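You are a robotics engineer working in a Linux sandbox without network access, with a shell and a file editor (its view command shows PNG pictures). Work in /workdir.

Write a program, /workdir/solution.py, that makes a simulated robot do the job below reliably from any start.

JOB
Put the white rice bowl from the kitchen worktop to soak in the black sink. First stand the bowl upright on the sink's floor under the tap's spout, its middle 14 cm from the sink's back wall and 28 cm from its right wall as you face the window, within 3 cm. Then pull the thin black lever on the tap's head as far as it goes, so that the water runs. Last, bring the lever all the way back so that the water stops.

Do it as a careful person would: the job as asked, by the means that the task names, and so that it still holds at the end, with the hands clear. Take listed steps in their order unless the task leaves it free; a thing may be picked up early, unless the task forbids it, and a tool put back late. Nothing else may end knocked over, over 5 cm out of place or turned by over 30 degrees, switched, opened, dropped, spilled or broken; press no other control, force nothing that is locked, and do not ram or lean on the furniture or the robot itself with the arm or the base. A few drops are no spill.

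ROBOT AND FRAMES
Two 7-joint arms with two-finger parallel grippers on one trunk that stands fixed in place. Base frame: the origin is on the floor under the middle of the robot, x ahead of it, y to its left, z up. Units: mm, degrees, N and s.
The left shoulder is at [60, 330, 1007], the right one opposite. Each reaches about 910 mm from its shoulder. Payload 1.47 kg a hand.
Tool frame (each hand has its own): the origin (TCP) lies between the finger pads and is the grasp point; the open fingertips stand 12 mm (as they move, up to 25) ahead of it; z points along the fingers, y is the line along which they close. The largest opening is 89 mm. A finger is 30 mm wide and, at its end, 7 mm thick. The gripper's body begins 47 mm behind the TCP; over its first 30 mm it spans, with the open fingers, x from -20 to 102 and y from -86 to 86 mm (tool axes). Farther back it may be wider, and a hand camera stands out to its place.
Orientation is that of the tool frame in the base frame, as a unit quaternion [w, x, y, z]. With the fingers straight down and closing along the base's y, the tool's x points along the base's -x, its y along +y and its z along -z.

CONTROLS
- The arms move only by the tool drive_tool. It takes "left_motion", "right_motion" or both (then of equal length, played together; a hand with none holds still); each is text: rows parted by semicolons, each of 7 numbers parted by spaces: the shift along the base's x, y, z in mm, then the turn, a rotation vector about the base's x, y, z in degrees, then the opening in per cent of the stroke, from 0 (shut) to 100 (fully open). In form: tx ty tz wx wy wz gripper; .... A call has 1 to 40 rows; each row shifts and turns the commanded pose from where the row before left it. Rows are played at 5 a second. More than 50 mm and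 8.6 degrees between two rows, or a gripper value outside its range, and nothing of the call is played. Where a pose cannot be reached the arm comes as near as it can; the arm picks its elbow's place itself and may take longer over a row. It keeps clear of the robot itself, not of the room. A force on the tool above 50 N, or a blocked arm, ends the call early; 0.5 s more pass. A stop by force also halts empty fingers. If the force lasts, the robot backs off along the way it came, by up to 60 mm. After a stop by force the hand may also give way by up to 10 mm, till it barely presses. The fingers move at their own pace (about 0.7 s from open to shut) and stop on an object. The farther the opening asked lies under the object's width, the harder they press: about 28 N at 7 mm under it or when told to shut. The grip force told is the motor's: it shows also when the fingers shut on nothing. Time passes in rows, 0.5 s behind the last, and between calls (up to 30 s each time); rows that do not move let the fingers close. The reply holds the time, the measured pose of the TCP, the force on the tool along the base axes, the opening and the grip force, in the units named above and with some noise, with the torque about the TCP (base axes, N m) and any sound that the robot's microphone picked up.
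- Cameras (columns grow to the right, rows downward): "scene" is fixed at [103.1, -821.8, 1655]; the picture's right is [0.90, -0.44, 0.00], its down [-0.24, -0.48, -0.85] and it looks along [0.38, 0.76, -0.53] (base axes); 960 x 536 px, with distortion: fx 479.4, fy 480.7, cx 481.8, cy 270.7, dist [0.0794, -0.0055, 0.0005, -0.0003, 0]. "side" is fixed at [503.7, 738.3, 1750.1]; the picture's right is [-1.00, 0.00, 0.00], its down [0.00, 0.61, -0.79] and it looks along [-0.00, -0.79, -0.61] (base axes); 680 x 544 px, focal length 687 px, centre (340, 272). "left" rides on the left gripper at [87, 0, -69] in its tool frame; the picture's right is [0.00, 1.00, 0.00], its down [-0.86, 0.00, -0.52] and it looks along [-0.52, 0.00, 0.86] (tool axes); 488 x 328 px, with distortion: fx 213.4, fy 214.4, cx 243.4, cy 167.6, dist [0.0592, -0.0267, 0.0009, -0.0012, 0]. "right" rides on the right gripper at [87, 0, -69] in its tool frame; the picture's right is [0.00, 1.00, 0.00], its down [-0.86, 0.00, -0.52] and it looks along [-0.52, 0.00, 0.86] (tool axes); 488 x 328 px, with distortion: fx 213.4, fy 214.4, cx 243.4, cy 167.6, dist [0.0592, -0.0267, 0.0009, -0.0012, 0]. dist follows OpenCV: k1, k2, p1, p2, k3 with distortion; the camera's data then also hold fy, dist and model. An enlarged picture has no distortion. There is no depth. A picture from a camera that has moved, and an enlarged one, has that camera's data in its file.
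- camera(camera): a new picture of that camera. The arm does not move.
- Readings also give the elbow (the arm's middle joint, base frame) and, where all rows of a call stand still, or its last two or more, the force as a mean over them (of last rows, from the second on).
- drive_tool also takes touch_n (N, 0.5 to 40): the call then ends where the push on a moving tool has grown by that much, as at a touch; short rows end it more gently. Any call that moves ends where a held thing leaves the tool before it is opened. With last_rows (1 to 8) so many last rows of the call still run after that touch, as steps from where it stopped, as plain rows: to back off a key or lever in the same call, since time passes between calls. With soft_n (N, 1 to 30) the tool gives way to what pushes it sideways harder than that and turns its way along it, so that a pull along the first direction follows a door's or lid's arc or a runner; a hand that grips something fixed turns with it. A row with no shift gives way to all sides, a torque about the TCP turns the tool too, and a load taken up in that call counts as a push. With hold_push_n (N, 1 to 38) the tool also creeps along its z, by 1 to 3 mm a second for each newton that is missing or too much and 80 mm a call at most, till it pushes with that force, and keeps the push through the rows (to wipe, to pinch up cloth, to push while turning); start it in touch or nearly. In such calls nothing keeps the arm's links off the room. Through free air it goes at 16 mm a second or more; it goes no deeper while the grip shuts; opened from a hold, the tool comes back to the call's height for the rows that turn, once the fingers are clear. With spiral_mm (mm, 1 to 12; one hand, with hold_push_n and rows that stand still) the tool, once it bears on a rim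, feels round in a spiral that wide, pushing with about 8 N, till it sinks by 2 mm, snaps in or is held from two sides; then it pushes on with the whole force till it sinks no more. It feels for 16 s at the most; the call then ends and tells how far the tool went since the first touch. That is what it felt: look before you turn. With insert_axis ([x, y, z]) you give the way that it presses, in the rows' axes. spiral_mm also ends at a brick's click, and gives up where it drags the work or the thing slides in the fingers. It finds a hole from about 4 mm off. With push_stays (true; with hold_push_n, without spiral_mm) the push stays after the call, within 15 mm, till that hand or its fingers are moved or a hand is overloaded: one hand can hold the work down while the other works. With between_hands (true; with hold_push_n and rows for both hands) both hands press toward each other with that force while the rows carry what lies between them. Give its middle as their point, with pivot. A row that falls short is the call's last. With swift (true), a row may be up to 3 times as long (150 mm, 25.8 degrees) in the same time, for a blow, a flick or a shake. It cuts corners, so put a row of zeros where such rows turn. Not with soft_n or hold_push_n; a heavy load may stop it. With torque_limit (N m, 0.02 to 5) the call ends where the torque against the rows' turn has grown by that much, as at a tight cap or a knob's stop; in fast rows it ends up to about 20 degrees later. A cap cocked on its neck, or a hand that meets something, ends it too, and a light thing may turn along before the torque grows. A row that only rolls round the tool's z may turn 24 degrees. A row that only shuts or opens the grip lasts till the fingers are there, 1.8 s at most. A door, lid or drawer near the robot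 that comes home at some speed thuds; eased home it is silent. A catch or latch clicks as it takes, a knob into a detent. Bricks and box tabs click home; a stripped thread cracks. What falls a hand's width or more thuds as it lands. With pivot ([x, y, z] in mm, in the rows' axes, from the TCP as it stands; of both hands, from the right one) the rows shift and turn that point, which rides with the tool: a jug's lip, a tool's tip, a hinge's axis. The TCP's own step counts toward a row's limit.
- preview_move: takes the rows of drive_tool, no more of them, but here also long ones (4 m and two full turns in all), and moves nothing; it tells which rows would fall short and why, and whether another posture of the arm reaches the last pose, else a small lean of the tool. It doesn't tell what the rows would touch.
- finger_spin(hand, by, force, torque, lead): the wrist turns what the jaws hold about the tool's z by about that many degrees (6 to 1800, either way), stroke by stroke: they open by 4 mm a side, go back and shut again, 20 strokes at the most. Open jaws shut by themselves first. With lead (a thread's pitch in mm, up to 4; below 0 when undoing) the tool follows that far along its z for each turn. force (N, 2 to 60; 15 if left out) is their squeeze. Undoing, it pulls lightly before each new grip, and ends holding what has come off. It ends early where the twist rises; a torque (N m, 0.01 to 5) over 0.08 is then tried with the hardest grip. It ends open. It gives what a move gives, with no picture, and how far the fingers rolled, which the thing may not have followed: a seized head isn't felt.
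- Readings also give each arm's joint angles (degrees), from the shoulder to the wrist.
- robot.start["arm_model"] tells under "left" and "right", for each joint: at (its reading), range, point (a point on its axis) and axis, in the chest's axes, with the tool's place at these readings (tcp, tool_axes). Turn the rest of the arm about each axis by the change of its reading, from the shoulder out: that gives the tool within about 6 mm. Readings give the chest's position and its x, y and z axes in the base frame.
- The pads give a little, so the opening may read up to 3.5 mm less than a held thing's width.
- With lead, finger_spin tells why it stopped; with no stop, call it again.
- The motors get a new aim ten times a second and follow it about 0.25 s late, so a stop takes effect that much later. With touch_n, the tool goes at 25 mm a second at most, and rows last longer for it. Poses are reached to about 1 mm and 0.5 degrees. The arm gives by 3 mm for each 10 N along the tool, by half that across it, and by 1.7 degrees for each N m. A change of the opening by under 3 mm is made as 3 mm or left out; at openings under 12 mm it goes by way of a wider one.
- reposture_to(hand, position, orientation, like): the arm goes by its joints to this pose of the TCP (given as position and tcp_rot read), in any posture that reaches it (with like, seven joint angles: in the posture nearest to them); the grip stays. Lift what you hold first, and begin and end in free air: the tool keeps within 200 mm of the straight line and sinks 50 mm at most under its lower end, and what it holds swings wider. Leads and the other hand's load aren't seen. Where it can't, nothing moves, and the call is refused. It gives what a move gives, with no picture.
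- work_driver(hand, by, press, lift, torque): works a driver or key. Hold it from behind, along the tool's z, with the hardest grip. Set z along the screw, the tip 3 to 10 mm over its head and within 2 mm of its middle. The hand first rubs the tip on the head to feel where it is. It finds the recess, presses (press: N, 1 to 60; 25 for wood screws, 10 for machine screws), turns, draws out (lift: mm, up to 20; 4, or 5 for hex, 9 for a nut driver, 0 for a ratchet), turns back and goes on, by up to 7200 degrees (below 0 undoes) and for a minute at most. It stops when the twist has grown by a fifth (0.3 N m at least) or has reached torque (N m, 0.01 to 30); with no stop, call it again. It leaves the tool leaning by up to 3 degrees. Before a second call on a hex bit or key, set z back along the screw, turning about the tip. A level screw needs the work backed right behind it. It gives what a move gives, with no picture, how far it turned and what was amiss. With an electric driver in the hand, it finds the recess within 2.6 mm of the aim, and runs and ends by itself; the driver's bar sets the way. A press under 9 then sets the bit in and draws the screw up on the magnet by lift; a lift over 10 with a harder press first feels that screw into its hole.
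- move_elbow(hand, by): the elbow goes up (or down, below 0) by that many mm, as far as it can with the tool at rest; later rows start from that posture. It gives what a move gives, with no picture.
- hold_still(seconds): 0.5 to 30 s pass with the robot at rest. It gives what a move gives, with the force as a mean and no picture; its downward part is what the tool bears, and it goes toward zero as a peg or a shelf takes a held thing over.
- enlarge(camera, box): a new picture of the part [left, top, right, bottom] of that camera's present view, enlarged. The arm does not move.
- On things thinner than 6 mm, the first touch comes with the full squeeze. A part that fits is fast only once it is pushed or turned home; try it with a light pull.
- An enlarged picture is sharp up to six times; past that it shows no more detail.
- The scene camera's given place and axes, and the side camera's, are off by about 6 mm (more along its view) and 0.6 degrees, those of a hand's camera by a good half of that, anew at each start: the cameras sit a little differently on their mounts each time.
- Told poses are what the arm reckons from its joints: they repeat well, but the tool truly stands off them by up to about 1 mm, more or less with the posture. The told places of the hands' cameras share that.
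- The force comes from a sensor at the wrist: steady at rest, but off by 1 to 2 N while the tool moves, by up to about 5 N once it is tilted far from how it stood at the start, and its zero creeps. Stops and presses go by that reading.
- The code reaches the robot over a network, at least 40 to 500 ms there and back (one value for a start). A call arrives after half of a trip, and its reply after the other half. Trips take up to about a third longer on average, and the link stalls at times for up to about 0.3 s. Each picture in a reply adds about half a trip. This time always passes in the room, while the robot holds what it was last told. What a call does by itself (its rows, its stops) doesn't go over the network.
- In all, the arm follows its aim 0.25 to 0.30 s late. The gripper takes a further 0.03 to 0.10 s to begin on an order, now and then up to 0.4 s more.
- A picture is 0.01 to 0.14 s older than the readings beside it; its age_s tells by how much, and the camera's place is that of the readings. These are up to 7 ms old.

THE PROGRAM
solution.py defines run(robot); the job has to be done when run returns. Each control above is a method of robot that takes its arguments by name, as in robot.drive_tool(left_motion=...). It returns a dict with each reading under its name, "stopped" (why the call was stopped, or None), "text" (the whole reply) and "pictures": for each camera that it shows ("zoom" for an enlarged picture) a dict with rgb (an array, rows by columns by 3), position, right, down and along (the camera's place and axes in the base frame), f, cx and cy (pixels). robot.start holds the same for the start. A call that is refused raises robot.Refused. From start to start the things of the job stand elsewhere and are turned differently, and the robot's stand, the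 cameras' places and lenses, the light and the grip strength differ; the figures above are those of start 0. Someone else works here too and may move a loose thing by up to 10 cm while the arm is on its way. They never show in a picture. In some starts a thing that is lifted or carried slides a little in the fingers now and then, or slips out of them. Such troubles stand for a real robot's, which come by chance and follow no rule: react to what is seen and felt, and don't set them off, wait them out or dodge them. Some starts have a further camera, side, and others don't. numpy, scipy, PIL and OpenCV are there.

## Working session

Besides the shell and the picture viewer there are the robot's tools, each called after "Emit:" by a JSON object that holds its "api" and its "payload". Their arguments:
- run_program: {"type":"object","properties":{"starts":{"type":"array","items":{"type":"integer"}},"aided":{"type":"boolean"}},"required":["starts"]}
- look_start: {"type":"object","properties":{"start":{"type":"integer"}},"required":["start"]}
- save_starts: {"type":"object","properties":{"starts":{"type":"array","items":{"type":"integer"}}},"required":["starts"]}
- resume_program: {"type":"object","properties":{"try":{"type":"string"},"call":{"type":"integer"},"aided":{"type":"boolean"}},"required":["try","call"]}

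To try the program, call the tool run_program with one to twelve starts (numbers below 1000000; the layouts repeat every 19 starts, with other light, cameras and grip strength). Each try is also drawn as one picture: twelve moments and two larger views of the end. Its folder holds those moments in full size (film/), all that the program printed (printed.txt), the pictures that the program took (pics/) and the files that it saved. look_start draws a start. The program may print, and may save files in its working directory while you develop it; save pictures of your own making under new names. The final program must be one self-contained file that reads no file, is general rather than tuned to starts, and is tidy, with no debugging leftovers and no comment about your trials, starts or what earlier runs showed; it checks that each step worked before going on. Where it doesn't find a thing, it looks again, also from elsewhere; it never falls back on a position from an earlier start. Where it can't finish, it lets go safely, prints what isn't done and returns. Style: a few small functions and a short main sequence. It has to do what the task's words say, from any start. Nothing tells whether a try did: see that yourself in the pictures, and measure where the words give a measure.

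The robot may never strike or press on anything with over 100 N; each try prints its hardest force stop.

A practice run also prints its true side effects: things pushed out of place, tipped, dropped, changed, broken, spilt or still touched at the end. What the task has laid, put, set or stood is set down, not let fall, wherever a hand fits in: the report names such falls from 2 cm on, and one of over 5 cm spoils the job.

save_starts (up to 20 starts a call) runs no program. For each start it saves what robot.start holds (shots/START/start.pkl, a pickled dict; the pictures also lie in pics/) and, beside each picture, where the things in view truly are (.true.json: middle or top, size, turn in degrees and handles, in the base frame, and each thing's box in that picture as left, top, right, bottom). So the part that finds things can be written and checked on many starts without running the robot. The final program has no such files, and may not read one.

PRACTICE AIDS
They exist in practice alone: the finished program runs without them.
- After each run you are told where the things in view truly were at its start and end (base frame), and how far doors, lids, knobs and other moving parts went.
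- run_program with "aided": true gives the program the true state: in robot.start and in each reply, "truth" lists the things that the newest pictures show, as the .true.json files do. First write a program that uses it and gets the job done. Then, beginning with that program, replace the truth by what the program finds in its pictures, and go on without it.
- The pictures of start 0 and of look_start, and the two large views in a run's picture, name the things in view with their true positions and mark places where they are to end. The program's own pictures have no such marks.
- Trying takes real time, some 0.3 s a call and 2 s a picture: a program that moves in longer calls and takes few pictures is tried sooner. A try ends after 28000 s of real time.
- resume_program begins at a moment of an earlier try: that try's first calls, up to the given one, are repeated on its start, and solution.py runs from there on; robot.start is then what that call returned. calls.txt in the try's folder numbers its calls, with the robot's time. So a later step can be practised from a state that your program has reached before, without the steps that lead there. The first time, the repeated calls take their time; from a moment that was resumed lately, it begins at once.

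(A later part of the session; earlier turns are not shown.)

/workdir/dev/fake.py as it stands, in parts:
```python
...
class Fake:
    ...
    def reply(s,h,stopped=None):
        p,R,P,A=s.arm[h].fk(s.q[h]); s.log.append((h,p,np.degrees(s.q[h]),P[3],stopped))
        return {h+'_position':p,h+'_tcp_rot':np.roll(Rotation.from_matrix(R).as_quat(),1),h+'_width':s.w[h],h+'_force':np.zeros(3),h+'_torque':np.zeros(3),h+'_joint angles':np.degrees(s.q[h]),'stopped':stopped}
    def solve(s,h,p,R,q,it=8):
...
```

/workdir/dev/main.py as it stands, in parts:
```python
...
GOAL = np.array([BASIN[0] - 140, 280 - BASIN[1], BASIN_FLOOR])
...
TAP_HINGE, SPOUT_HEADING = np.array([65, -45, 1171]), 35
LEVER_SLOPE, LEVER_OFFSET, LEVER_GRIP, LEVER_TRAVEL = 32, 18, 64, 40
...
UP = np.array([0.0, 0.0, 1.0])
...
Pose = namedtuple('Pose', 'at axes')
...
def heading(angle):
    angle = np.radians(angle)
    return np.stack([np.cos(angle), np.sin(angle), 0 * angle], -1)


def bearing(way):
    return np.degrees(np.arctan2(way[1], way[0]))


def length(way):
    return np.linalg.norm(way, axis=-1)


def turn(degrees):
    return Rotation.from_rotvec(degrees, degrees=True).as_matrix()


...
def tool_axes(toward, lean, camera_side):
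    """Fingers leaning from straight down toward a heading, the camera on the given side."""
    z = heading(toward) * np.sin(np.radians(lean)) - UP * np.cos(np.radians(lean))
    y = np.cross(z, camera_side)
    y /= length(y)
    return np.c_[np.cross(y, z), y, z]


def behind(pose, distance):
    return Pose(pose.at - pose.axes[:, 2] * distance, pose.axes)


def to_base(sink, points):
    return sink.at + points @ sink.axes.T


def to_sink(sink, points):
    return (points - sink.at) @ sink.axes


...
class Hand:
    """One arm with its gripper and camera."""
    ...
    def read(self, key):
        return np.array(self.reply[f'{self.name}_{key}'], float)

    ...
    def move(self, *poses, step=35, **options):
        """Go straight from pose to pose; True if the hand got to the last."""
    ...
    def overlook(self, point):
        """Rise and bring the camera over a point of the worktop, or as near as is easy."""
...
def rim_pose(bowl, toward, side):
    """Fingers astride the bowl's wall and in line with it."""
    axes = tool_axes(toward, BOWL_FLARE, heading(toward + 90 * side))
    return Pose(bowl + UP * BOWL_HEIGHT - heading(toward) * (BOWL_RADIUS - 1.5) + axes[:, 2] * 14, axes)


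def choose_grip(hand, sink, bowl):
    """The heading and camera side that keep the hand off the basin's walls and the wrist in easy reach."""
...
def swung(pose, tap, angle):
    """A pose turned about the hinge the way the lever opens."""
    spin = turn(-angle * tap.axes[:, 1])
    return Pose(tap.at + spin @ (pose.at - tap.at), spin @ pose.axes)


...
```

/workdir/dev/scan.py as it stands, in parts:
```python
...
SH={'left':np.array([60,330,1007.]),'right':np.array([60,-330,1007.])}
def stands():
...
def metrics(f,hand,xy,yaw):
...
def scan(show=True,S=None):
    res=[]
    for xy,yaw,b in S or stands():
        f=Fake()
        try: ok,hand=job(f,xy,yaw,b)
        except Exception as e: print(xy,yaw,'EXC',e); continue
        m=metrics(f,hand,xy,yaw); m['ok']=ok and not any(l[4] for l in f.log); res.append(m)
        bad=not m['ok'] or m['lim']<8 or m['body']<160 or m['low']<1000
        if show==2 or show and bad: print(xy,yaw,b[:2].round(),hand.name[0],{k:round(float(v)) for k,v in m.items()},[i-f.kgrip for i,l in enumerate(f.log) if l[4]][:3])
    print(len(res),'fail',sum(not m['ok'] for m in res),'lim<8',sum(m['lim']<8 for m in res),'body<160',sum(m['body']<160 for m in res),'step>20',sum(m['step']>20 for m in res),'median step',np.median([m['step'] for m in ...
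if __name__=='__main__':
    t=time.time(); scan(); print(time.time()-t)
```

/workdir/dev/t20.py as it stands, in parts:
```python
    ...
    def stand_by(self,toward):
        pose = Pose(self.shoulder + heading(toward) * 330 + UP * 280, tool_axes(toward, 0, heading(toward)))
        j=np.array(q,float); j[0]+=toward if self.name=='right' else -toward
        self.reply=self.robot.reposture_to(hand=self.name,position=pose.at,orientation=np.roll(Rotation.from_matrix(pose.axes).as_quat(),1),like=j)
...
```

```bash
cd /workdir/dev && cat > scan2.py <<'EOF'
from scan import *
def tapstands():
    seen={}
    for xy,yaw,b in stands():
        sink=Pose(np.r_[xy,0.],turn(UP*yaw))
        h=min(SH,key=lambda h:max(length((p-SH[h])[:2]) for p in (b,to_base(sink,GOAL))))
        seen[xy,yaw,h]=1
    for k in (((595,65),0,'right'),((645,15),0,'right'),((645,215),0,'left'),((645,415),0,'left')): seen[k]=1
    return list(seen)
def swivel(f,h,angle):
    """self-motion to elbow-out, q2>0 branch"""
    a=f.arm[h]; q=f.q[h].copy(); p,R,P,A=a.fk(q); w=P[5]-P[0]; w/=length(w)
    sg=1 if h=='right' else -1
    T=turn(w*angle*sg); u=T@A[2]; e=T@A[3]
    az=bearing(u)*sg; q2=np.degrees(np.arccos(u[2])); best=None
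    for q3 in range(-170,171,10):
        c=np.radians([az,q2,q3,np.degrees(q[3]),0,0,0]); d=a.fk(c)[3][3]@e
        if best is None or d>best[0]: best=(d,c)
    c=best[1]; r=[]
    for q5 in (-60,0,60):
        c[4:]=np.radians([q5,70,0]); r.append(f.solve(h,p,R,c,60))
    f.q[h]=min(r,key=lambda x:x[1]+0.001*abs(x[0][4]))[0]
def tapjob(xy,yaw,h,sw=0,lean=70,aim=lambda b,s,sg,d:np.clip(b,s-32,s+32),noise=None,full=True):
    f=Fake(); sink=Pose(np.r_[xy,0.],turn(UP*yaw)); hand=Hand(f,h); hand.stand_by(bearing(sink.at-hand.shoulder)); hand.overlook(sink.at)
    if sw: swivel(f,h,sw); f.reply(h)
    f.q0=np.degrees(f.q[h]); f.trace=[]; f.log=[]
    hinge=to_base(sink,TAP_HINGE); spout=yaw+35; tap=Pose(hinge,turn(UP*spout))
    view=Pose(hinge - heading(spout-42) * 170 + UP * 55, tool_axes(spout-42, 75, UP))
    rod=swung(tap,tap,LEVER_SLOPE); middle=to_base(rod,np.array([LEVER_GRIP,0,LEVER_OFFSET]))
    d=length((middle-hand.shoulder)[:2])
    grip=Pose(middle,tool_axes(aim(bearing(middle-hand.shoulder),spout,1 if h=='right' else -1,d),lean(d) if callable(lean) else lean,rod.axes[:,0]))
    ok=hand.move(view) and hand.move(behind(grip,150),behind(grip,45),grip,step=20); f.qg=np.degrees(f.q[h])
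    ok=ok and hand.move(*(swung(grip,tap,a) for a in [*range(2,43,3),*range(40,-3,-3)])); f.k1=len(f.trace)
    if full and ok: hand.move(behind(grip,45),behind(grip,150),view); hand.overlook(to_base(sink,np.array([0,-150,0])))
    m=metrics(f,hand,xy,yaw); m['ok']=ok; m['all']=ok and not any(l[4] for l in f.log); m['d']=d; m['b']=bearing(middle-hand.shoulder)-spout
    m['reach']=max(length(t[1][5]-t[1][0]) for t in f.trace)
    return m,f
TS=tapstands()
def summary(name,show=False,**kw):
    R=[]
    for xy,yaw,h in TS:
        m,f=tapjob(xy,yaw,h,**kw); R.append(m)
        if show: print(xy,yaw,h[0],' '.join(f'{k} {round(float(v))}' for k,v in m.items()),f.q0.round().astype(int),f.qg.round().astype(int))
    print(name,len(R),'fail',sum(not m['ok'] for m in R),'any',sum(not m['all'] for m in R),'lim<8',sum(m['lim']<8 for m in R),'body<160',sum(m['body']<160 for m in R),'step>15',sum(m['step']>15 for m in R),'low',round(min(m['low'] for m in R)),flush=True)
if __name__=='__main__':
    for sw in (0,25,45,65): summary(sw,sw=sw)
    summary(45,True,sw=45)
EOF
python3 scan2.py
```

```text
0 31 fail 0 any 0 lim<8 3 body<160 7 step>15 12 low 1079
25 31 fail 11 any 11 lim<8 16 body<160 10 step>15 22 low 897
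45 31 fail 15 any 15 lim<8 20 body<160 9 step>15 21 low 897
65 31 fail 14 any 14 lim<8 25 body<160 16 step>15 17 low 897
(595, -135) 0 r lim 0 j 3 body 139 step 30 low 1087 elz 1159 ok 1 all 1 d 660 b -20 reach 474 [-145   43  174  109  -11   70    8] [-51   3  64 112 -22  -3  -1]
(595, -35) 0 r lim 0 j 2 body 323 step 35 low 897 elz 897 ok 0 all 0 d 694 b -12 reach 552 [-133   37  171  105  -13   67    9] [-20  11  42 101 -44   1  24]
(595, 65) 0 r lim 0 j 5 body 70 step 26 low 1176 elz 1150 ok 0 all 0 d 739 b -4 reach 575 [-117   29  164   99  -16   64   11] [-115  -21  143   89   50    6  -44]
(595, 165) 0 l lim 24 j 7 body 309 step 8 low 1229 elz 1221 ok 1 all 1 d 663 b -51 reach 500 [ 73 -51 -17 107 -40  83  30] [ 56   3 -40 103 -69  19 107]
(595, 265) 0 l lim 15 j 7 body 336 step 12 low 1235 elz 1202 ok 1 all 1 d 642 b -43 reach 484 [ 56 -52 -14 108 -36  83  28] [ 42  -3 -37 109 -67   9  99]
(595, 365) 0 l lim 24 j 3 body 143 step 39 low 1381 elz 1237 ok 0 all 0 d 637 b -34 reach 629 [  72    7 -102   31   23  121   -8] [ 105   47 -147  111   69   70  -50]
(595, 465) 0 l lim 61 j 2 body 394 step 21 low 1383 elz 1206 ok 0 all 0 d 647 b -25 reach 627 [ 65  -6 -66  39 -11 114   5] [ 61 -55 -45 110 -47  52  10]
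(645, -135) 0 r lim 0 j 5 body 275 step 24 low 1230 elz 1270 ok 0 all 0 d 709 b -21 reach 555 [-142   36  170  105  -13   66    9] [-126  -14  140   97   48    3  -60]
(645, -35) 0 r lim 0 j 5 body 141 step 21 low 1217 elz 1224 ok 0 all 0 d 740 b -13 reach 574 [-128   30  166  101  -15   64   10] [-125  -21  144   89   50    6  -52]
(645, 65) 0 r lim 0 j 5 body 113 step 38 low 1197 elz 1179 ok 0 all 0 d 783 b -6 reach 601 [-111   23  156   94  -18   63   11] [-133  -28  159   78   33    7  -31]
(645, 165) 0 l lim 13 j 7 body 253 step 9 low 1237 elz 1241 ok 1 all 1 d 711 b -50 reach 531 [ 74 -45 -23 103 -41  79  29] [ 52  14 -42  94 -51  13  95]
(645, 265) 0 l lim 48 j 2 body 148 step 12 low 1132 elz 1118 ok 1 all 1 d 692 b -42 reach 501 [ 67 -48 -21 104 -43  82  31] [ 57  11 -57 103 -29   1  70]
(645, 365) 0 l lim 4 j 5 body 74 step 7 low 1082 elz 1032 ok 1 all 1 d 687 b -34 reach 517 [  95   55 -157  103   58   95  -40] [  68   60 -106   99  107   45  -22]
(645, 465) 0 l lim 0 j 5 body 111 step 33 low 1019 elz 989 ok 1 all 1 d 696 b -25 reach 525 [ 102   48 -156  103   46   83  -32] [ 59  30 -80  95  83  18 -32]
(695, -135) 0 r lim 0 j 5 body 251 step 22 low 1231 elz 1258 ok 0 all 0 d 757 b -22 reach 584 [-137   29  164   99  -16   64   11] [-139  -23  150   84   44    7  -56]
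(695, -35) 0 r lim 0 j 5 body 194 step 19 low 1223 elz 1232 ok 0 all 0 d 786 b -14 reach 603 [-121   24  158   95  -17   63   11] [-143  -28  161   77   31    7  -38]
(695, 65) 0 r lim 0 j 3 body 174 step 46 low 1209 elz 1190 ok 0 all 0 d 827 b -8 reach 627 [-101   16  144   87  -17   62   10] [-148  -37  173   61   12   12  -16]
(695, 165) 0 l lim 46 j 3 body 373 step 14 low 1337 elz 1290 ok 0 all 0 d 759 b -49 reach 610 [-66  12 103  54 -23  95  10] [-95  15 125 104 -58  33  52]
(695, 265) 0 l lim 54 j 2 body 192 step 18 low 1136 elz 1136 ok 1 all 1 d 741 b -42 reach 542 [ 65 -41 -27 100 -40  75  27] [ 35  19 -34  91 -17   3  60]
(695, 365) 0 l lim 5 j 5 body 378 step 21 low 1237 elz 1226 ok 1 all 1 d 737 b -34 reach 555 [ 60 -42 -28 100 -43  77  29] [ 129  -28 -120   86  -75   16   86]
(695, 465) 0 l lim 46 j 3 body 393 step 17 low 1327 elz 1245 ok 0 all 0 d 746 b -26 reach 612 [-90  11 100  52 -22  97  10] [-110   41  116  107  -45   31   10]
(795, -135) 0 r lim 0 j 7 body 312 step 17 low 1192 elz 1164 ok 0 all 0 d 855 b -23 reach 640 [-114   14  139   85  -17   61   10] [-166  -48  175   44    7   19  -27]
(795, 265) 0 l lim 1 j 5 body 460 step 7 low 1101 elz 1054 ok 1 all 1 d 841 b -41 reach 637 [-53  60 143  84 -90 106  37] [ -18   79  120   50 -140   60   66]
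(795, 365) 0 l lim 0 j 5 body 471 step 16 low 1131 elz 1071 ok 1 all 1 d 837 b -34 reach 634 [-73  51 137  84 -76  94  36] [ -30   75  109   52 -122   52   63]
(795, 465) 0 l lim 0 j 5 body 395 step 40 low 1106 elz 1021 ok 1 all 1 d 845 b -27 reach 642 [-72  56 139  82 -85 101  36] [ -33   79  120   48 -129   54   51]
(658, 467) 45 l lim 0 j 3 body 163 step 18 low 984 elz 905 ok 1 all 1 d 711 b -64 reach 559 [  18   73 -173  100  116  149  -41] [  32   97 -136   85  101   64   34]
(516, 608) 45 l lim 28 j 7 body 380 step 6 low 1226 elz 1191 ok 1 all 1 d 637 b -48 reach 492 [ 31 -55 -15 107 -45  91  35] [ 40  -8 -68 107 -80  23 110]
(587, 538) 45 l lim 32 j 3 body 396 step 14 low 1353 elz 1287 ok 0 all 0 d 668 b -57 reach 619 [-117   11  117   48  -20  108    9] [-137   23  142  104  -61   55   58]
(645, 15) 0 r lim 0 j 5 body 117 step 22 low 1203 elz 1192 ok 0 all 0 d 760 b -10 reach 587 [-121   27  162   98  -16   63   11] [-127  -24  149   83   46    7  -45]
(645, 215) 0 l lim 0 j 1 body 265 step 51 low 1230 elz 1217 ok 1 all 1 d 700 b -46 reach 532 [ 78 -49 -23 103 -48  85  33] [ 133  -21 -110   94  -87   29  106]
(645, 415) 0 l lim 3 j 5 body 513 step 7 low 1185 elz 1125 ok 1 all 1 d 690 b -30 reach 521 [ 62 -51 -23 103 -50  88  35] [ 104  -52  -80   97 -103   39   86]
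45 31 fail 15 any 15 lim<8 20 body<160 9 step>15 21 low 897
```

```bash
cd /workdir/dev && python3 -c "
from scan2 import *
summary(0,True)" | sed 's/\[[^]]*\] \[/[/'
```

```text
(595, -135) 0 r lim 0 j 5 body 93 step 44 low 1209 elz 1103 ok 1 all 1 d 660 b -20 reach 537 [ 36   1 -20 113   3  -4 -23]
(595, -35) 0 r lim 31 j 6 body 214 step 12 low 1083 elz 1235 ok 1 all 1 d 694 b -12 reach 498 [ 39   8 -15 104  15  -2 -25]
(595, 65) 0 r lim 34 j 6 body 256 step 16 low 1079 elz 1240 ok 1 all 1 d 739 b -4 reach 538 [ 38  16  -7  93  12   1 -14]
(595, 165) 0 l lim 45 j 2 body 67 step 7 low 1128 elz 1114 ok 1 all 1 d 663 b -51 reach 492 [-81 -25  88 109  -6   4  63]
(595, 265) 0 l lim 47 j 6 body 125 step 9 low 1120 elz 1192 ok 1 all 1 d 642 b -43 reach 478 [-74 -14  77 116  -6  -2  52]
(595, 365) 0 l lim 36 j 6 body 238 step 8 low 1105 elz 1221 ok 1 all 1 d 637 b -34 reach 472 [-34  -4  32 118  -1  -4  34]
(595, 465) 0 l lim 30 j 6 body 262 step 11 low 1093 elz 1227 ok 1 all 1 d 647 b -25 reach 471 [-28  -2  19 115   6  -4  20]
(645, -135) 0 r lim 34 j 6 body 211 step 13 low 1092 elz 1248 ok 1 all 1 d 709 b -21 reach 512 [ 29  11 -14 101  18  -1 -36]
(645, -35) 0 r lim 35 j 6 body 222 step 13 low 1083 elz 1239 ok 1 all 1 d 740 b -13 reach 539 [ 30  17  -8  93  13   1 -25]
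(645, 65) 0 r lim 39 j 6 body 285 step 22 low 1079 elz 1215 ok 1 all 1 d 783 b -6 reach 577 [24 26  5 80 -9  5  0]
(645, 165) 0 l lim 45 j 2 body 107 step 10 low 1126 elz 1109 ok 1 all 1 d 711 b -50 reach 520 [-104  -25  109   98   -5    6   62]
(645, 265) 0 l lim 50 j 6 body 161 step 14 low 1119 elz 1184 ok 1 all 1 d 692 b -42 reach 497 [-112  -15  114  105   -5    0   51]
(645, 365) 0 l lim 0 j 7 body 295 step 14 low 1225 elz 1209 ok 1 all 1 d 687 b -34 reach 536 [-34   8  30 103 -42   0  69]
(645, 465) 0 l lim 35 j 6 body 279 step 14 low 1099 elz 1246 ok 1 all 1 d 696 b -25 reach 500 [-26   8  15 104 -16  -2  40]
(695, -135) 0 r lim 39 j 6 body 214 step 15 low 1090 elz 1230 ok 1 all 1 d 757 b -22 reach 554 [ 20  20  -6  88  11   2 -31]
(695, -35) 0 r lim 40 j 6 body 276 step 18 low 1082 elz 1215 ok 1 all 1 d 786 b -14 reach 580 [ 15  27   6  78 -11   5  -7]
(695, 65) 0 r lim 45 j 6 body 272 step 18 low 1084 elz 1171 ok 1 all 1 d 827 b -8 reach 620 [ 15  39  19  60 -28  13   9]
(695, 165) 0 l lim 44 j 2 body 154 step 15 low 1123 elz 1102 ok 1 all 1 d 759 b -49 reach 562 [-123  -30  126   84   -2    9   59]
(695, 265) 0 l lim 37 j 3 body 212 step 17 low 1109 elz 1190 ok 1 all 1 d 741 b -42 reach 541 [-135  -22  135   92    6    3   42]
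(695, 365) 0 l lim 0 j 7 body 283 step 21 low 1227 elz 1268 ok 1 all 1 d 737 b -34 reach 571 [-26  18  25  90 -45   5  70]
(695, 465) 0 l lim 40 j 6 body 279 step 15 low 1097 elz 1232 ok 1 all 1 d 746 b -26 reach 544 [-19  18  10  91 -16   2  39]
(795, -135) 0 r lim 53 j 6 body 317 step 13 low 1096 elz 1146 ok 1 all 1 d 855 b -23 reach 645 [  0  51  27  41 -36  22  -8]
(795, 265) 0 l lim 22 j 1 body 249 step 26 low 1100 elz 1146 ok 1 all 1 d 841 b -41 reach 633 [-152  -49  137   51   33   19   29]
(795, 365) 0 l lim 52 j 6 body 285 step 38 low 1108 elz 1172 ok 1 all 1 d 837 b -34 reach 631 [ 20  47 -40  53  48  20   9]
(795, 465) 0 l lim 52 j 6 body 320 step 18 low 1102 elz 1160 ok 1 all 1 d 845 b -27 reach 636 [  7  47 -30  49  40  20   7]
(658, 467) 45 l lim 35 j 2 body 160 step 8 low 1135 elz 1068 ok 1 all 1 d 711 b -64 reach 542 [-132  -34  102   91  -15   20   84]
(516, 608) 45 l lim 44 j 1 body 167 step 7 low 1128 elz 1146 ok 1 all 1 d 637 b -48 reach 481 [-116  -22   77  115   -4    1   58]
(587, 538) 45 l lim 38 j 2 body 153 step 7 low 1122 elz 1080 ok 1 all 1 d 668 b -57 reach 499 [-123  -30   89  106   -7    9   71]
(645, 15) 0 r lim 36 j 6 body 263 step 17 low 1080 elz 1230 ok 1 all 1 d 760 b -10 reach 556 [ 28  21  -3  87   5   2 -14]
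(645, 215) 0 l lim 54 j 2 body 129 step 10 low 1126 elz 1147 ok 1 all 1 d 700 b -46 reach 506 [-106  -21  110  102   -4    2   56]
(645, 415) 0 l lim 37 j 6 body 264 step 16 low 1109 elz 1237 ok 1 all 1 d 690 b -30 reach 493 [-22   7  15 105 -15  -2  42]
0 31 fail 0 any 0 lim<8 3 body<160 7 step>15 12 low 1079
```

```bash
cd /workdir && cat dev/main.py > solution.py && cat >> solution.py <<'EOF'

def note(*a): pass
def run(robot):
    h=Hand(robot,'right'); h.stand_by(20)
    for m in ('100 0 0 0 0 0 50; 0 100 0 0 0 0 50','100 0 0 0 0 0 50; 900 100 0 0 0 0 50; -900 0 0 0 0 0 50','0 0 0 0 0 170 50; 0 0 0 0 0 100 50','-300 300 -200 0 0 0 50'):
        r=robot.preview_move(right_motion=m)
        print({k:v for k,v in r.items() if k not in ('pictures',)})
    r=robot.move_elbow(hand='right',by=-60); print(r['text'])
    r=robot.move_elbow(hand='right',by=200); print(r['text'])
EOF
```

```text
(no output)
```

Emit:
{"api": "run_program", "payload": {"starts": [0], "aided": true}}

```text
start 0: the program ran to its end; ended at 9 s after 7 calls; force stops 0; side effects: none; picture: runs/013_start0/film.png
truly, at the start (base frame, mm): rice bowl middle [416.0, -414.0, 959.0], turned 89.0 degrees; kitchen sink top [595.0, 65.0, 775.0], turned -90.0 degrees; kitchen tap lever middle [685.0, 38.0, 1211.0], turned to -0.0 degrees (shut 0.0, open 40.0)
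truly, at the end (base frame, mm): rice bowl middle [416.0, -414.0, 959.0], turned 89.0 degrees; kitchen sink top [595.0, 65.0, 775.0], turned -90.0 degrees; kitchen tap lever middle [685.0, 38.0, 1211.0], turned to -0.0 degrees (shut 0.0, open 40.0)
truly, parts that move: kitchen tap lever turns from 0 (shut) to 40 (open) degrees: -0 at the start, -0 to -0 on the way, -0 at the end
mm and 33.0 degrees; another posture of the arm reaches the last pose)", 'truth': [{'name': 'rice bowl', 'centre': [416.0, -414.0, 959.0], 'size': [116.0, 116.0, 57.0], 'yaw': 89.0, 'tilt': 0, 'foot_top_z': [930.0, 987.0]}, {'name': 'kitchen sink', 'top': [595.0, 65.0, 775.0], 'size': [620.0, 340.0], 'yaw': -90.0}, {'name': 'kitchen tap lever', 'centre': [685.0, 38.0, 1211.0], 'handles': [[700.0, 48.0, 1223.0]], 'moves': 'turns', 'axis': [0.57, -0.82, 0.0], 'pivot': [660.0, 20.0, 1171.0], 'now': -0.0, 'shut_open': [0.0, 40.0]}]}
{'stopped': None, 'text': 'every row is in reach', 'every row is in reach': '', 'truth': [{'name': 'rice bowl', 'centre': [416.0, -414.0, 959.0], 'size': [116.0, 116.0, 57.0], 'yaw': 89.0, 'tilt': 0, 'foot_top_z': [930.0, 987.0]}, {'name': 'kitchen sink', 'top': [595.0, 65.0, 775.0], 'size': [620.0, 340.0], 'yaw': -90.0}, {'name': 'kitchen tap lever', 'centre': [685.0, 38.0, 1211.0], 'handles': [[700.0, 48.0, 1223.0]], 'moves': 'turns', 'axis': [0.57, -0.82, 0.0], 'pivot': [660.0, 20.0, 1171.0], 'now': -0.0, 'shut_open': [0.0, 40.0]}]}
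t: 7.0
left_position: [327.5, 329.8, 1229.3]
left_tcp_rot: [0.0, 0.0, 1.0, 0.0]
left_force: [0.2, 0.2, -0.1]
left_torque: [-0.02, 0.04, -0.01]
left_width: 88.8
left_gripper_force: 0.1
left_joint angles: [86.5, -50.9, -32.7, 97.1, -30.7, 124.7, -134.3]
left_elbow: [76.0, 531.1, 1225.9]
right_position: [370.3, -216.8, 1287.6]
right_tcp_rot: [0.0, 0.985, 0.174, 0.0]
right_force: [0.1, -0.1, -0.2]
right_torque: [0.01, 0.01, 0.0]
right_width: 88.8
right_gripper_force: 0.0
right_joint angles: [130.9, -42.9, -43.4, 69.4, -42.4, 136.0, 42.9]
right_elbow: [199.9, -436.0, 1248.0]
chest position: [0.1, 0.1, 1007.1]
chest axes: [[1.0, 0.0001, 0.0], [-0.0001, 1.0, 0.0], [0.0, 0.0, 1.0]]
t: 9.1
left_position: [327.4, 329.9, 1229.3]
left_tcp_rot: [0.0, 0.0, 1.0, 0.0]
left_force: [0.1, 0.4, -0.1]
left_torque: [-0.04, 0.0, -0.01]
left_width: 88.8
left_gripper_force: 0.2
left_joint angles: [86.5, -50.9, -32.7, 97.1, -30.7, 124.7, -134.3]
left_elbow: [76.0, 531.1, 1225.9]
right_position: [370.4, -216.8, 1286.8]
right_tcp_rot: [0.0, 0.985, 0.175, -0.001]
right_force: [-0.1, 0.0, -0.2]
right_torque: [0.01, -0.01, 0.0]
right_width: 88.8
right_gripper_force: 0.0
right_joint angles: [57.3, -14.4, -26.7, 74.2, -7.4, 118.7, 7.7]
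right_elbow: [65.1, -366.0, 1301.9]
right hand out of reach, approached as far as the arm can: row 1
chest position: [0.0, 0.2, 1007.1]
chest axes: [[1.0, 0.0, 0.0], [0.0, 1.0, 0.0], [0.0, 0.0, 1.0]]
```

```bash
cd /workdir && cat runs/013_start0/printed.txt | cut -c1-1200
```

```text
{'stopped': None, 'text': 'right hand would fall short: row 2 (row 2: the arm is stretched; short by 11.0 mm and 0.0 degrees; no clear posture reaches the last pose from here; it does with the tool turned by [5.0, -14.0, 0.0] degrees about the base axes)', 'right hand would fall short': 'row 2 (row 2: the arm is stretched; short by 11.0 mm and 0.0 degrees; no clear posture reaches the last pose from here; it does with the tool turned by [5.0, -14.0, 0.0] degrees about the base axes)', 'truth': [{'name': 'rice bowl', 'centre': [416.0, -414.0, 959.0], 'size': [116.0, 116.0, 57.0], 'yaw': 89.0, 'tilt': 0, 'foot_top_z': [930.0, 987.0]}, {'name': 'kitchen sink', 'top': [595.0, 65.0, 775.0], 'size': [620.0, 340.0], 'yaw': -90.0}, {'name': 'kitchen tap lever', 'centre': [685.0, 38.0, 1211.0], 'handles': [[700.0, 48.0, 1223.0]], 'moves': 'turns', 'axis': [0.57, -0.82, 0.0], 'pivot': [660.0, 20.0, 1171.0], 'now': -0.0, 'shut_open': [0.0, 40.0]}]}
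{'stopped': None, 'text': 'right hand would fall short: row 2, 3 (row 2: the arm is stretched; short by 875.0 mm and 0.0 degrees; no clear posture reaches the last pose from here; it does with the tool turned by [5.0, -14.0, 0.0] degrees about the base axes)', 'right hand would fall short': 'row 2, 3 (row 2: the arm is stretched; short by 875.0 mm and 0.0 degrees; no clear posture reaches the last pose from here; it does with the tool turned by [5.0, -14.0, 0.0] degrees about the base axes)', 'truth': [{'name': 'rice bowl', 'centre': [416.0, -414.0, 959.0], 'size': [116.0, 116.0, 57.0], 'yaw': 89.0, 'tilt': 0, 'foot_top_z': [930.0, 987.0]}, {'name': 'kitchen sink', 'top': [595.0, 65.0, 775.0], 'size': [620.0, 340.0], 'yaw': -90.0}, {'name': 'kitchen tap lever', 'centre': [685.0, 38.0, 1211.0], 'handles': [[700.0, 48.0, 1223.0]], 'moves': 'turns', 'axis': [0.57, -0.82, 0.0], 'pivot': [660.0, 20.0, 1171.0], 'now': -0.0, 'shut_open': [0.0, 40.0]}]}
{'stopped': None, 'text': "right hand would fall short: row 2 (row 2: the arm would meet the robot's body; short by 0.0 mm and 33.0 degrees; another posture of the arm reaches the last pose)", 'right hand would fall short': "row 2 (row 2: the arm would meet the robot's body; short by 0.0 mm and 33.0 degrees; another posture of the arm reaches the last pose)", 'truth': [{'name': 'rice bowl', 'centre': [416.0, -414.0, 959.0], 'size': [116.0, 116.0, 57.0], 'yaw': 89.0, 'tilt': 0, 'foot_top_z': [930.0, 987.0]}, {'name': 'kitchen sink', 'top': [595.0, 65.0, 775.0], 'size': [620.0, 340.0], 'yaw': -90.0}, {'name': 'kitchen tap lever', 'centre': [685.0, 38.0, 1211.0], 'handles': [[700.0, 48.0, 1223.0]], 'moves': 'turns', 'axis': [0.57, -0.82, 0.0], 'pivot': [660.0, 20.0, 1171.0], 'now': -0.0, 'shut_open': [0.0, 40.0]}]}
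{'stopped': None, 'text': 'every row is in reach', 'every row is in reach': '', 'truth': [{'name': 'rice bowl', 'centre': [416.0, -414.0, 959.0], 'size': [116.0, 116.0, 57.0], 'yaw': 89.0, 'tilt': 0, 'foot_top_z': [930.0, 987.0]}, {'name': 'kitchen sink', 'top': [595.0, 65.0, 775.0], 'size': [620.0, 340.0], 'yaw': -90.0}, {'name': 'kitchen tap lever', 'centre': [685.0, 38.0, 1211.0], 'handles': [[700.0, 48.0, 1223.0]], 'moves': 'turns', 'axis': [0.57, -0.82, 0.0], 'pivot': [660.0, 20.0, 1171.0], 'now': -0.0, 'shut_open': [0.0, 40.0]}]}
t: 7.0
left_position: [327.5, 329.8, 1229.3]
left_tcp_rot: [0.0, 0.0, 1.0, 0.0]
left_force: [0.2, 0.2, -0.1]
left_torque: [-0.02, 0.04, -0.01]
left_width: 88.8
left_gripper_force: 0.1
left_joint angles: [86.5, -50.9, -32.7, 97.1, -30.7, 124.7, -134.3]
left_elbow: [76.0, 531.1, 1225.9]
right_position: [370.3, -216.8, 1287.6]
right_tcp_rot: [0.0, 0.985, 0.174, 0.0]
right_force: [0.1, -0.1, -0.2]
right_torque: [0.01, 0.01, 0.0]
right_width: 88.8
right_gripper_force: 0.0
right_joint angles: [130.9, -42.9, -43.4, 69.4, -42.4, 136.0, 42.9]
right_elbow: [199.9, -436.0, 1248.0]
chest position: [0.1, 0.1, 1007.1]
chest axes: [[1.0, 0.0001, 0.0], [-0.0001, 1.0, 0.0], [0.0, 0.0, 1.0]]
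t: 9.1
left_position: [327.4, 329.9, 1229.3]
left_tcp_rot: [0.0, 0.0, 1.0, 0.0]
left_force: [0.1, 0.4, -0.1]
left_torque: [-0.04, 0.0, -0.01]
left_width: 88.8
left_gripper_force: 0.2
left_joint angles: [86.5, -50.9, -32.7, 97.1, -30.7, 124.7, -134.3]
left_elbow: [76.0, 531.1, 1225.9]
right_position: [370.4, -216.8, 1286.8]
right_tcp_rot: [0.0, 0.985, 0.175, -0.001]
right_force: [-0.1, 0.0, -0.2]
right_torque: [0.01, -0.01, 0.0]
right_width: 88.8
right_gripper_force: 0.0
right_joint angles: [57.3, -14.4, -26.7, 74.2, -7.4, 118.7, 7.7]
right_elbow: [65.1, -366.0, 1301.9]
right hand out of reach, approached as far as the arm can: row 1
chest position: [0.0, 0.2, 1007.1]
chest axes: [[1.0, 0.0, 0.0], [0.0, 1.0, 0.0], [0.0, 0.0, 1.0]]
```

```bash
cd /workdir/dev && python3 - <<'EOF'
import pickle,numpy as np
from scan import stands
S=[(list(map(int,xy)),int(yaw),[round(float(v)) for v in b]) for xy,yaw,b in stands()]
open('virt.py','w').write('''

def note(*a): pass
STANDS='''+repr(S)+'''
def chain(robot,hand,poses):
    rows=[]
    for last,pose in zip((hand.pose,*poses),poses):
        rows.append(np.r_[pose.at-last.at,Rotation.from_matrix(pose.axes@last.axes.T).as_rotvec(degrees=True)])
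    text=';'.join(' '.join(f'{v:.3f}' for v in (*r,50)) for r in rows)
    try: t=robot.preview_move(**{hand.name+'_motion':text})['text']
    except robot.Refused as e: return 'REF '+str(e)[:60]
    if 'short' not in t: return ''
    import re
    m=re.search(r'\\(row (\\d+): (.*?); short by (\\S+) mm and (\\S+) deg',t)
    return (int(m.group(1)),m.group(2)[-14:],float(m.group(3)),float(m.group(4))) if m else t[:100]
def run(robot):
    hands=[Hand(robot,'left'),Hand(robot,'right')]
    for h in hands: h.stand_by(80*np.sign(h.shoulder[1]))
    for hand in hands:
      hand.stand_by(0)
      for xy,yaw,b in STANDS:
        sink=Pose(np.r_[xy,0.],turn(UP*yaw)); bowl=np.array(b,float); goal=to_base(sink,GOAL)
        if min(hands,key=lambda h: length(([goal,bowl]-h.shoulder)[:,:2]).max()) is not hand: continue
        def over(point):
            way=(point-hand.shoulder)[:2]; t=bearing(way)
            return Pose(hand.shoulder+heading(t)*np.clip(length(way)-220,250,560)+UP*340,tool_axes(t,45,UP))
        t=bearing(sink.at-hand.shoulder)
        g=choose_grip(hand,sink,bowl); st=behind(rim_pose(bowl,*g),120); onward=bearing(goal-hand.shoulder)
        clear=to_base(sink,np.clip(to_sink(sink,bowl),GOAL-[30,150,0],GOAL+[30,150,200])); down=rim_pose(goal,onward,g[1]); back=behind(down,120)
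        A=[Pose(hand.shoulder+heading(t)*330+UP*280,tool_axes(t,0,heading(t))),over(sink.at),st,rim_pose(bowl,*g),rim_pose(bowl+UP*30,*g),rim_pose(clear+UP*30,onward,g[1]),down,back,Pose(np.r_[back.at[:2],1080],back.axes)]
        hinge=to_base(sink,TAP_HINGE); spout=yaw+35; tap=Pose(hinge,turn(UP*spout))
        view=Pose(hinge-heading(spout-42)*170+UP*55,tool_axes(spout-42,75,UP))
        rod=swung(tap,tap,LEVER_SLOPE); middle=to_base(rod,np.array([LEVER_GRIP,0,LEVER_OFFSET])); straight=bearing(middle-hand.shoulder)
        out=[]
        for via in ([],[over(to_base(sink,np.array([0,-150,0])))]):
            res=[]
            for toward in sorted(spout+np.arange(-32,33,8),key=lambda a:abs(a-straight))[:5]:
                grip=Pose(middle,tool_axes(toward,70,rod.axes[:,0]))
                B=[view,behind(grip,150),grip,*(swung(grip,tap,a) for a in (14,28,42,28,14,-2)),behind(grip,150)]
                r=chain(robot,hand,A+via+B)
                res.append(r if isinstance(r,str) else (r[0]-len(A+via)-3,*r[1:]))
                if r=='': break
            out.append(res)
        print(xy,yaw,b[:2],hand.name[0],chain(robot,hand,A),'|',out[0],'|',out[1])
      hand.stand_by(80*np.sign(hand.shoulder[1]))
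''')
EOF
cat main.py virt.py > ../solution.py
```

```text
(no output)
```

Emit:
{"api": "run_program", "payload": {"starts": [0], "aided": true}}

```text
start 0: the program ran to its end; ended at 51 s after 171 calls; force stops 0; side effects: none; picture: runs/014_start0/film.png
truly, at the start (base frame, mm): rice bowl middle [416.0, -414.0, 959.0], turned 89.0 degrees; kitchen sink top [595.0, 65.0, 775.0], turned -90.0 degrees; kitchen tap lever middle [685.0, 38.0, 1211.0], turned to -0.0 degrees (shut 0.0, open 40.0)
truly, at the end (base frame, mm): rice bowl middle [416.0, -414.0, 959.0], turned 89.0 degrees; kitchen sink top [595.0, 65.0, 775.0], turned -90.0 degrees; kitchen tap lever middle [685.0, 38.0, 1211.0], turned to -0.0 degrees (shut 0.0, open 40.0)
truly, parts that move: kitchen tap lever turns from 0 (shut) to 40 (open) degrees: -0 at the start, -0 to -0 on the way, -0 at the end; induction hob minus button slides from 0 (shut) to 3 (open) mm: -0 at the start, -0 to -0 on the way, -0 at the end
[595, 165] 0 [375, -261] l  | [''] | ['']
[595, 165] 0 [371, -303] l  | [''] | ['']
[595, 265] 0 [351, -210] l  | [''] | ['']
[595, 265] 0 [359, -227] l  | [''] | ['']
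[595, 365] 0 [425, -125] l  | [''] | ['']
[595, 365] 0 [393, -37] l  | [''] | ['']
[595, 465] 0 [450, 31] l  | [''] | ['']
[595, 465] 0 [400, -25] l  | [''] | ['']
[645, 165] 0 [462, -253] l  | [''] | ['']
[645, 165] 0 [456, -327] l  | [''] | ['']
[645, 265] 0 [486, -196] l  | [''] | ['']
[645, 265] 0 [446, -166] l  | [''] | ['']
[645, 365] 0 [403, -58] l  | [''] | ['']
[645, 365] 0 [467, -62] l  | [''] | ['']
[645, 465] 0 [408, 40] l  | [''] | ['']
[645, 465] 0 [408, -50] l  | [''] | ['']
[695, 165] 0 [532, -240] l  | [''] | ['']
[695, 165] 0 [453, -300] l  | [''] | ['']
[695, 265] 0 [542, -207] l  | [''] | ['']
[695, 265] 0 [506, -257] l  | [''] | ['']
[695, 365] 0 [516, -45] l  | [''] | ['']
[695, 365] 0 [534, -49] l  | [''] | ['']
[695, 465] 0 [514, -29] l  | [''] | ['']
[695, 465] 0 [527, -34] l  | [''] | ['']
[795, 265] 0 [613, -206] l  | [''] | ['']
[795, 265] 0 [639, -181] l  | [''] | ['']
[795, 365] 0 [632, -117] l  | [''] | ['']
[795, 365] 0 [600, -135] l  | [''] | ['']
[795, 465] 0 [655, -30] l  | [''] | ['']
[795, 465] 0 [566, -51] l  | [''] | ['']
[658, 467] 45 [800, 1] l  | [''] | ['']
[516, 608] 45 [698, 122] l  | [''] | ['']
[516, 608] 45 [720, 150] l  | [''] | ['']
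[587, 538] 45 [750, 107] l  | [''] | ['']
[587, 538] 45 [804, 77] l  | [''] | ['']
[595, -135] 0 [396, -541] r  | [''] | ['']
[595, -135] 0 [352, -541] r  | [''] | ['']
[595, -35] 0 [372, -507] r  | [''] | ['']
[595, -35] 0 [434, -509] r  | [''] | ['']
[595, 65] 0 [401, -457] r  | [''] | ['']
[595, 65] 0 [425, -393] r  | [''] | ['']
[645, -135] 0 [404, -539] r  | [''] | ['']
[645, -135] 0 [447, -646] r  | [''] | ['']
[645, -35] 0 [460, -463] r  | [''] | ['']
[645, -35] 0 [459, -445] r  | [''] | ['']
[645, 65] 0 [390, -394] r  | [''] | ['']
[645, 65] 0 [440, -452] r  | [''] | ['']
[695, -135] 0 [538, -552] r  | [''] | ['']
[695, -135] 0 [540, -601] r  | [''] | ['']
[695, -35] 0 [468, -559] r  | [''] | ['']
[695, -35] 0 [512, -470] r  | [''] | ['']
[695, 65] 0 [535, -425] r  | [''] | ['']
[695, 65] 0 [461, -380] r  | [''] | ['']
[795, -135] 0 [635, -652] r  | [''] | ['']
[795, -135] 0 [634, -639] r  | [''] | ['']
```

```bash
cd /workdir/dev && cat > virt2.py <<'EOF'


def note(*a): pass
STANDS=[('right',(595,-135),0),('right',(595,-35),0),('right',(645,-135),0),('right',(695,-135),0),('right',(645,-35),0),('right',(595,65),0),('left',(595,165),0),('left',(595,365),0),('left',(645,465),0),('left',(695,365),0),('left',(695,465),0),('left',(595,465),0)]
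def run(robot):
    hands={n:Hand(robot,n) for n in ('left','right')}
    for name,xy,yaw in STANDS:
      hand=hands[name]
      for h in hands.values():
          if h is not hand and abs(h.pose.at[1])<600: h.stand_by(80*np.sign(h.shoulder[1]))
      sink=Pose(np.r_[xy,0.],turn(UP*yaw)); bowl=to_base(sink,np.array([-200,-460,930.])); goal=to_base(sink,GOAL)
      for via in (0,1):
        log=[]; Q=[]
        def go(tag,*p,**k):
            ok=hand.move(*p,**k); Q.append(hand.read('joint angles'))
            if not ok or 'out of reach' in hand.reply['text']: log.append((tag,[l[-75:] for l in hand.reply['text'].splitlines() if 'reach' in l or 'stopped' in l]))
        hand.stand_by(bearing(sink.at-hand.shoulder)); hand.overlook(sink.at)
        g=choose_grip(hand,sink,bowl); back=behind(rim_pose(goal,bearing(goal-hand.shoulder),g[1]),120)
        go('bowl',behind(rim_pose(bowl,*g),120),Pose(np.r_[back.at[:2],1080],back.axes))
        if via: hand.overlook(to_base(sink,np.array([0,-150,0])))
        hinge=to_base(sink,TAP_HINGE); spout=yaw+35; tap=Pose(hinge,turn(UP*spout))
        view=Pose(hinge-heading(spout-42)*170+UP*55,tool_axes(spout-42,75,UP))
        rod=swung(tap,tap,LEVER_SLOPE); middle=to_base(rod,np.array([LEVER_GRIP,0,LEVER_OFFSET]))
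        grip=Pose(middle,tool_axes(np.clip(bearing(middle-hand.shoulder),spout-32,spout+32),70,rod.axes[:,0]))
        go('view',view); go('grip',behind(grip,150),behind(grip,45),grip,step=20); qg=Q[-1]
        go('open',*(swung(grip,tap,a) for a in range(2,43,2))); qo=Q[-1]
        go('shut',*(swung(grip,tap,a) for a in range(40,-3,-2)))
        go('back',behind(grip,45),behind(grip,150),step=20); go('view2',view); qv=Q[-1]
        f=lambda q:' '.join(str(int(round(x))) for x in q)
        print(name[0],xy,via,'g',f(qg),'| o',f(qo),'| v',f(qv),log or '')
        hand.overlook(sink.at)
EOF
cat main.py virt2.py > ../solution.py
```

```text
(no output)
```

Emit:
{"api": "run_program", "payload": {"starts": [4], "aided": true}}

```text
start 4: the program ran to its end; ended at 872 s after 257 calls; force stops 0; side effects: none; picture: runs/015_start4/film.png
truly, at the start (base frame, mm): rice bowl middle [609.0, -198.0, 959.0], turned 0.0 degrees; kitchen sink top [795.0, 265.0, 775.0], turned -90.0 degrees; kitchen tap lever middle [885.0, 237.0, 1211.0], turned to -0.0 degrees (shut 0.0, open 40.0)
truly, at the end (base frame, mm): rice bowl middle [609.0, -198.0, 959.0], turned 0.0 degrees; kitchen sink top [795.0, 265.0, 775.0], turned -90.0 degrees; kitchen tap lever middle [885.0, 237.0, 1211.0], turned to -0.0 degrees (shut 0.0, open 40.0)
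truly, parts that move: kitchen tap lever turns from 0 (shut) to 40 (open) degrees: -0 at the start, -0 to -0 on the way, -0 at the end; induction hob minus button slides from 0 (shut) to 3 (open) mm: -0 at the start, -0 to -0 on the way, -0 at the end; induction hob plus button slides from 0 (shut) to 3 (open) mm: -0 at the start, -0 to -0 on the way, -0 at the end; induction hob power button slides from 0 (shut) to 3 (open) mm: -0 at the start, -0 to -0 on the way, -0 at the end; hand soap pump slides from 0 (shut) to 13 (open) mm: -0 at the start, -0 to -0 on the way, -0 at the end; dish soap pump slides from 0 (shut) to 13 (open) mm: -0 at the start, -0 to -0 on the way, -0 at the end
r (595, -135) 0 g 54 2 -38 112 10 -3 -29 | o -29 20 50 123 -2 -66 -21 | v -38 -64 54 140 44 15 2 
r (595, -135) 1 g 42 1 -26 112 7 -4 -26 | o -23 18 42 123 -2 -66 -17 | v -38 -64 54 140 46 15 0 
r (595, -35) 0 g 54 9 -29 103 31 -1 -39 | o -2 23 30 115 -2 -66 -14 | v -22 -43 50 130 -35 22 72 
r (595, -35) 1 g 40 8 -15 104 18 -2 -27 | o -23 32 60 115 -2 -65 -32 | v 16 -25 26 126 -71 42 92 
r (645, -135) 0 g 41 12 -25 99 31 0 -47 | o -40 49 80 112 -2 -61 -57 | v 10 -28 13 130 -76 27 89 
r (645, -135) 1 g 33 11 -18 100 23 0 -41 | o -34 36 64 112 -2 -61 -39 | v -3 -30 22 131 -70 20 86 
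r (695, -135) 0 g 30 21 -17 86 27 4 -43 | o -26 43 58 99 -4 -56 -41 | v 21 -18 2 122 -84 29 92 
r (695, -135) 1 g 20 20 -7 88 12 2 -32 | o -14 34 37 99 -3 -57 -25 | v -14 -22 30 123 -72 18 88 
r (645, -35) 0 g 38 17 -16 92 24 2 -33 | o -14 36 49 103 -3 -61 -30 | v 23 -16 17 119 -78 44 95 
r (645, -35) 1 g 28 17 -6 93 9 1 -21 | o 2 30 26 103 -2 -61 -16 | v -19 -26 48 121 -62 29 89 
r (595, 65) 0 g 46 17 -15 92 22 2 -23 | o 1 33 40 103 -3 -62 -22 | v 39 -6 19 109 -78 62 98 
r (595, 65) 1 g 35 16 -4 93 6 1 -9 | o 18 29 16 103 -1 -62 -9 | v -31 -34 69 113 -44 36 83 
l (595, 165) 0 g -82 -32 89 108 25 6 39 | o -87 -57 91 120 31 -37 40 | v -14 -45 38 146 22 -1 4 
l (595, 165) 1 g -81 -27 88 109 5 4 55 | o -87 -68 82 122 19 -33 60 | v -12 -44 33 147 2 -2 21 
l (595, 365) 0 g -52 -5 52 117 17 -3 19 | o -45 14 56 127 11 -65 -10 | v 8 -46 -3 151 42 1 -44 
l (595, 365) 1 g -46 -5 45 118 11 -4 24 | o -54 19 68 127 12 -66 -17 | v 12 -48 -9 153 20 -1 -27 
l (645, 465) 0 g -46 10 34 102 -38 0 58 | o -93 21 93 114 -175 44 162 | v -129 60 123 135 -76 16 31 
l (645, 465) 1 g -30 8 19 103 -18 -1 41 | o 49 50 -85 115 1 -60 62 | v 4 -33 -14 135 71 13 -82 
l (695, 365) 0 g -149 -20 146 91 36 3 5 | o -154 -27 150 105 8 -54 17 | v -145 26 138 131 -68 -6 48 
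l (695, 365) 1 g -38 21 40 88 -59 9 78 | o -35 10 39 103 -171 39 174 | v 29 -26 -20 136 42 -9 -49 
l (695, 465) 0 g -31 19 23 89 -35 4 54 | o 41 53 -79 103 2 -56 62 | v -21 -22 7 126 87 22 -91 
l (695, 465) 1 g -22 18 13 90 -23 2 45 | o 34 41 -61 103 3 -56 42 | v 6 -22 -14 126 82 12 -91 
l (595, 465) 0 g -50 -2 41 115 10 -4 16 | o -23 11 17 126 4 -66 2 | v 5 -45 -16 144 55 12 -69 
l (595, 465) 1 g -42 -2 32 115 4 -3 22 | o -35 12 31 126 4 -66 -2 | v 10 -46 -20 146 46 9 -63
```

```bash
cd /workdir && sed -n '58,66p' runs/012_start0/calls.txt | cut -c1-150; cat dev/main.py > solution.py && cat >> solution.py <<'EOF'

def note(*a): pass
def run(robot):
    print(list(robot.start.keys()))
    h=Hand.__new__(Hand); h.robot,h.name,h.reply,h.shoulder,h.opening,h.mount=robot,'right',robot.start,np.array([60,-330,1007.]),100,np.zeros(6)
    print(h.read('joint angles'))
    r0=robot.reposture_to
    def rp(**k):
        try: return r0(**k)
        except robot.Refused as e: print('REFUSED',e); raise
    class R:
        Refused=robot.Refused; reposture_to=staticmethod(rp); drive_tool=robot.drive_tool
    h.robot=R
    h.stand_by(30); print(h.reply['text'])
EOF
```

```text
58 122.8 s drive_tool
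59 124.4 s drive_tool
60 126.1 s drive_tool
61 128.5 s drive_tool
62 128.7 s camera
63 131.3 s drive_tool
64 131.5 s camera
65 133.3 s drive_tool
66 133.5 s camera
```

Emit:
{"api": "resume_program", "payload": {"try": "012_start0", "call": 63}}

```text
start 0: the program ran to its end; ended at 135 s after 1 calls; force stops 0; side effects: none; picture: runs/016_start0/film.png
truly, at the start (base frame, mm): rice bowl middle [416.0, -414.0, 959.0], turned 89.0 degrees; kitchen sink top [595.0, 65.0, 775.0], turned -90.0 degrees; kitchen tap lever middle [685.0, 38.0, 1211.0], turned to -0.0 degrees (shut 0.0, open 40.0)
truly, at the end (base frame, mm): rice bowl middle [653.0, 4.0, 804.0], turned 92.0 degrees; kitchen sink top [595.0, 65.0, 775.0], turned -90.0 degrees; kitchen tap lever middle [685.0, 38.0, 1211.0], turned to -0.0 degrees (shut 0.0, open 40.0)
truly, parts that move: kitchen tap lever turns from 0 (shut) to 40 (open) degrees: -0 at the start, -0 to 40 on the way, -0 at the end; induction hob minus button slides from 0 (shut) to 3 (open) mm: -0 at the start, -0 to -0 on the way, -0 at the end; induction hob plus button slides from 0 (shut) to 3 (open) mm: -0 at the start, -0 to -0 on the way, -0 at the end; induction hob power button slides from 0 (shut) to 3 (open) mm: -0 at the start, -0 to -0 on the way, -0 at the end; dish soap pump slides from 0 (shut) to 13 (open) mm: -0 at the start, -0 to -0 on the way, -0 at the end; hand soap pump slides from 0 (shut) to 13 (open) mm: -0 at the start, -0 to -0 on the way, -0 at the end; kitchen window handle turns from 0 (shut) to 85 (open) degrees: 0 at the start, 0 to 0 on the way, 0 at the end
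['stopped', 'text', 't', 'left_position', 'left_tcp_rot', 'left_force', 'left_torque', 'left_width', 'left_gripper_force', 'left_joint angles', 'left_elbow', 'right_position', 'right_tcp_rot', 'right_force', 'right_torque', 'right_width', 'right_gripper_force', 'right_joint angles', 'right_elbow', 'right hand out of reach, approached as far as the arm can', "right joints allow a turn about the tool's z of", 'chest position', 'chest axes', 'pictures', 'arm_model']
[ 129.4   73.4 -113.8  113.8   35.5   32.7   29.1]
t: 135.2
left_position: [117.5, 655.0, 1287.0]
left_tcp_rot: [-0.002, 0.766, 0.643, 0.0]
left_force: [0.5, -0.1, -0.8]
left_torque: [0.01, 0.07, -0.01]
left_width: 88.8
left_gripper_force: 0.0
left_joint angles: [-80.4, -12.5, 0.4, 74.5, -0.1, 117.9, 0.0]
left_elbow: [58.1, 318.2, 1304.0]
right_position: [345.7, -164.8, 1287.4]
right_tcp_rot: [-0.002, 0.966, 0.26, 0.0]
right_force: [0.3, 0.1, -0.2]
right_torque: [-0.01, 0.04, 0.0]
right_width: 0.0
right_gripper_force: 19.6
right_joint angles: [29.6, -12.5, 0.2, 74.4, 0.3, 118.0, -0.2]
right_elbow: [49.1, -336.0, 1304.1]
chest position: [0.0, 0.1, 1007.1]
chest axes: [[1.0, -0.0001, -0.0001], [0.0001, 1.0, -0.0001], [0.0001, 0.0001, 1.0]]
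```

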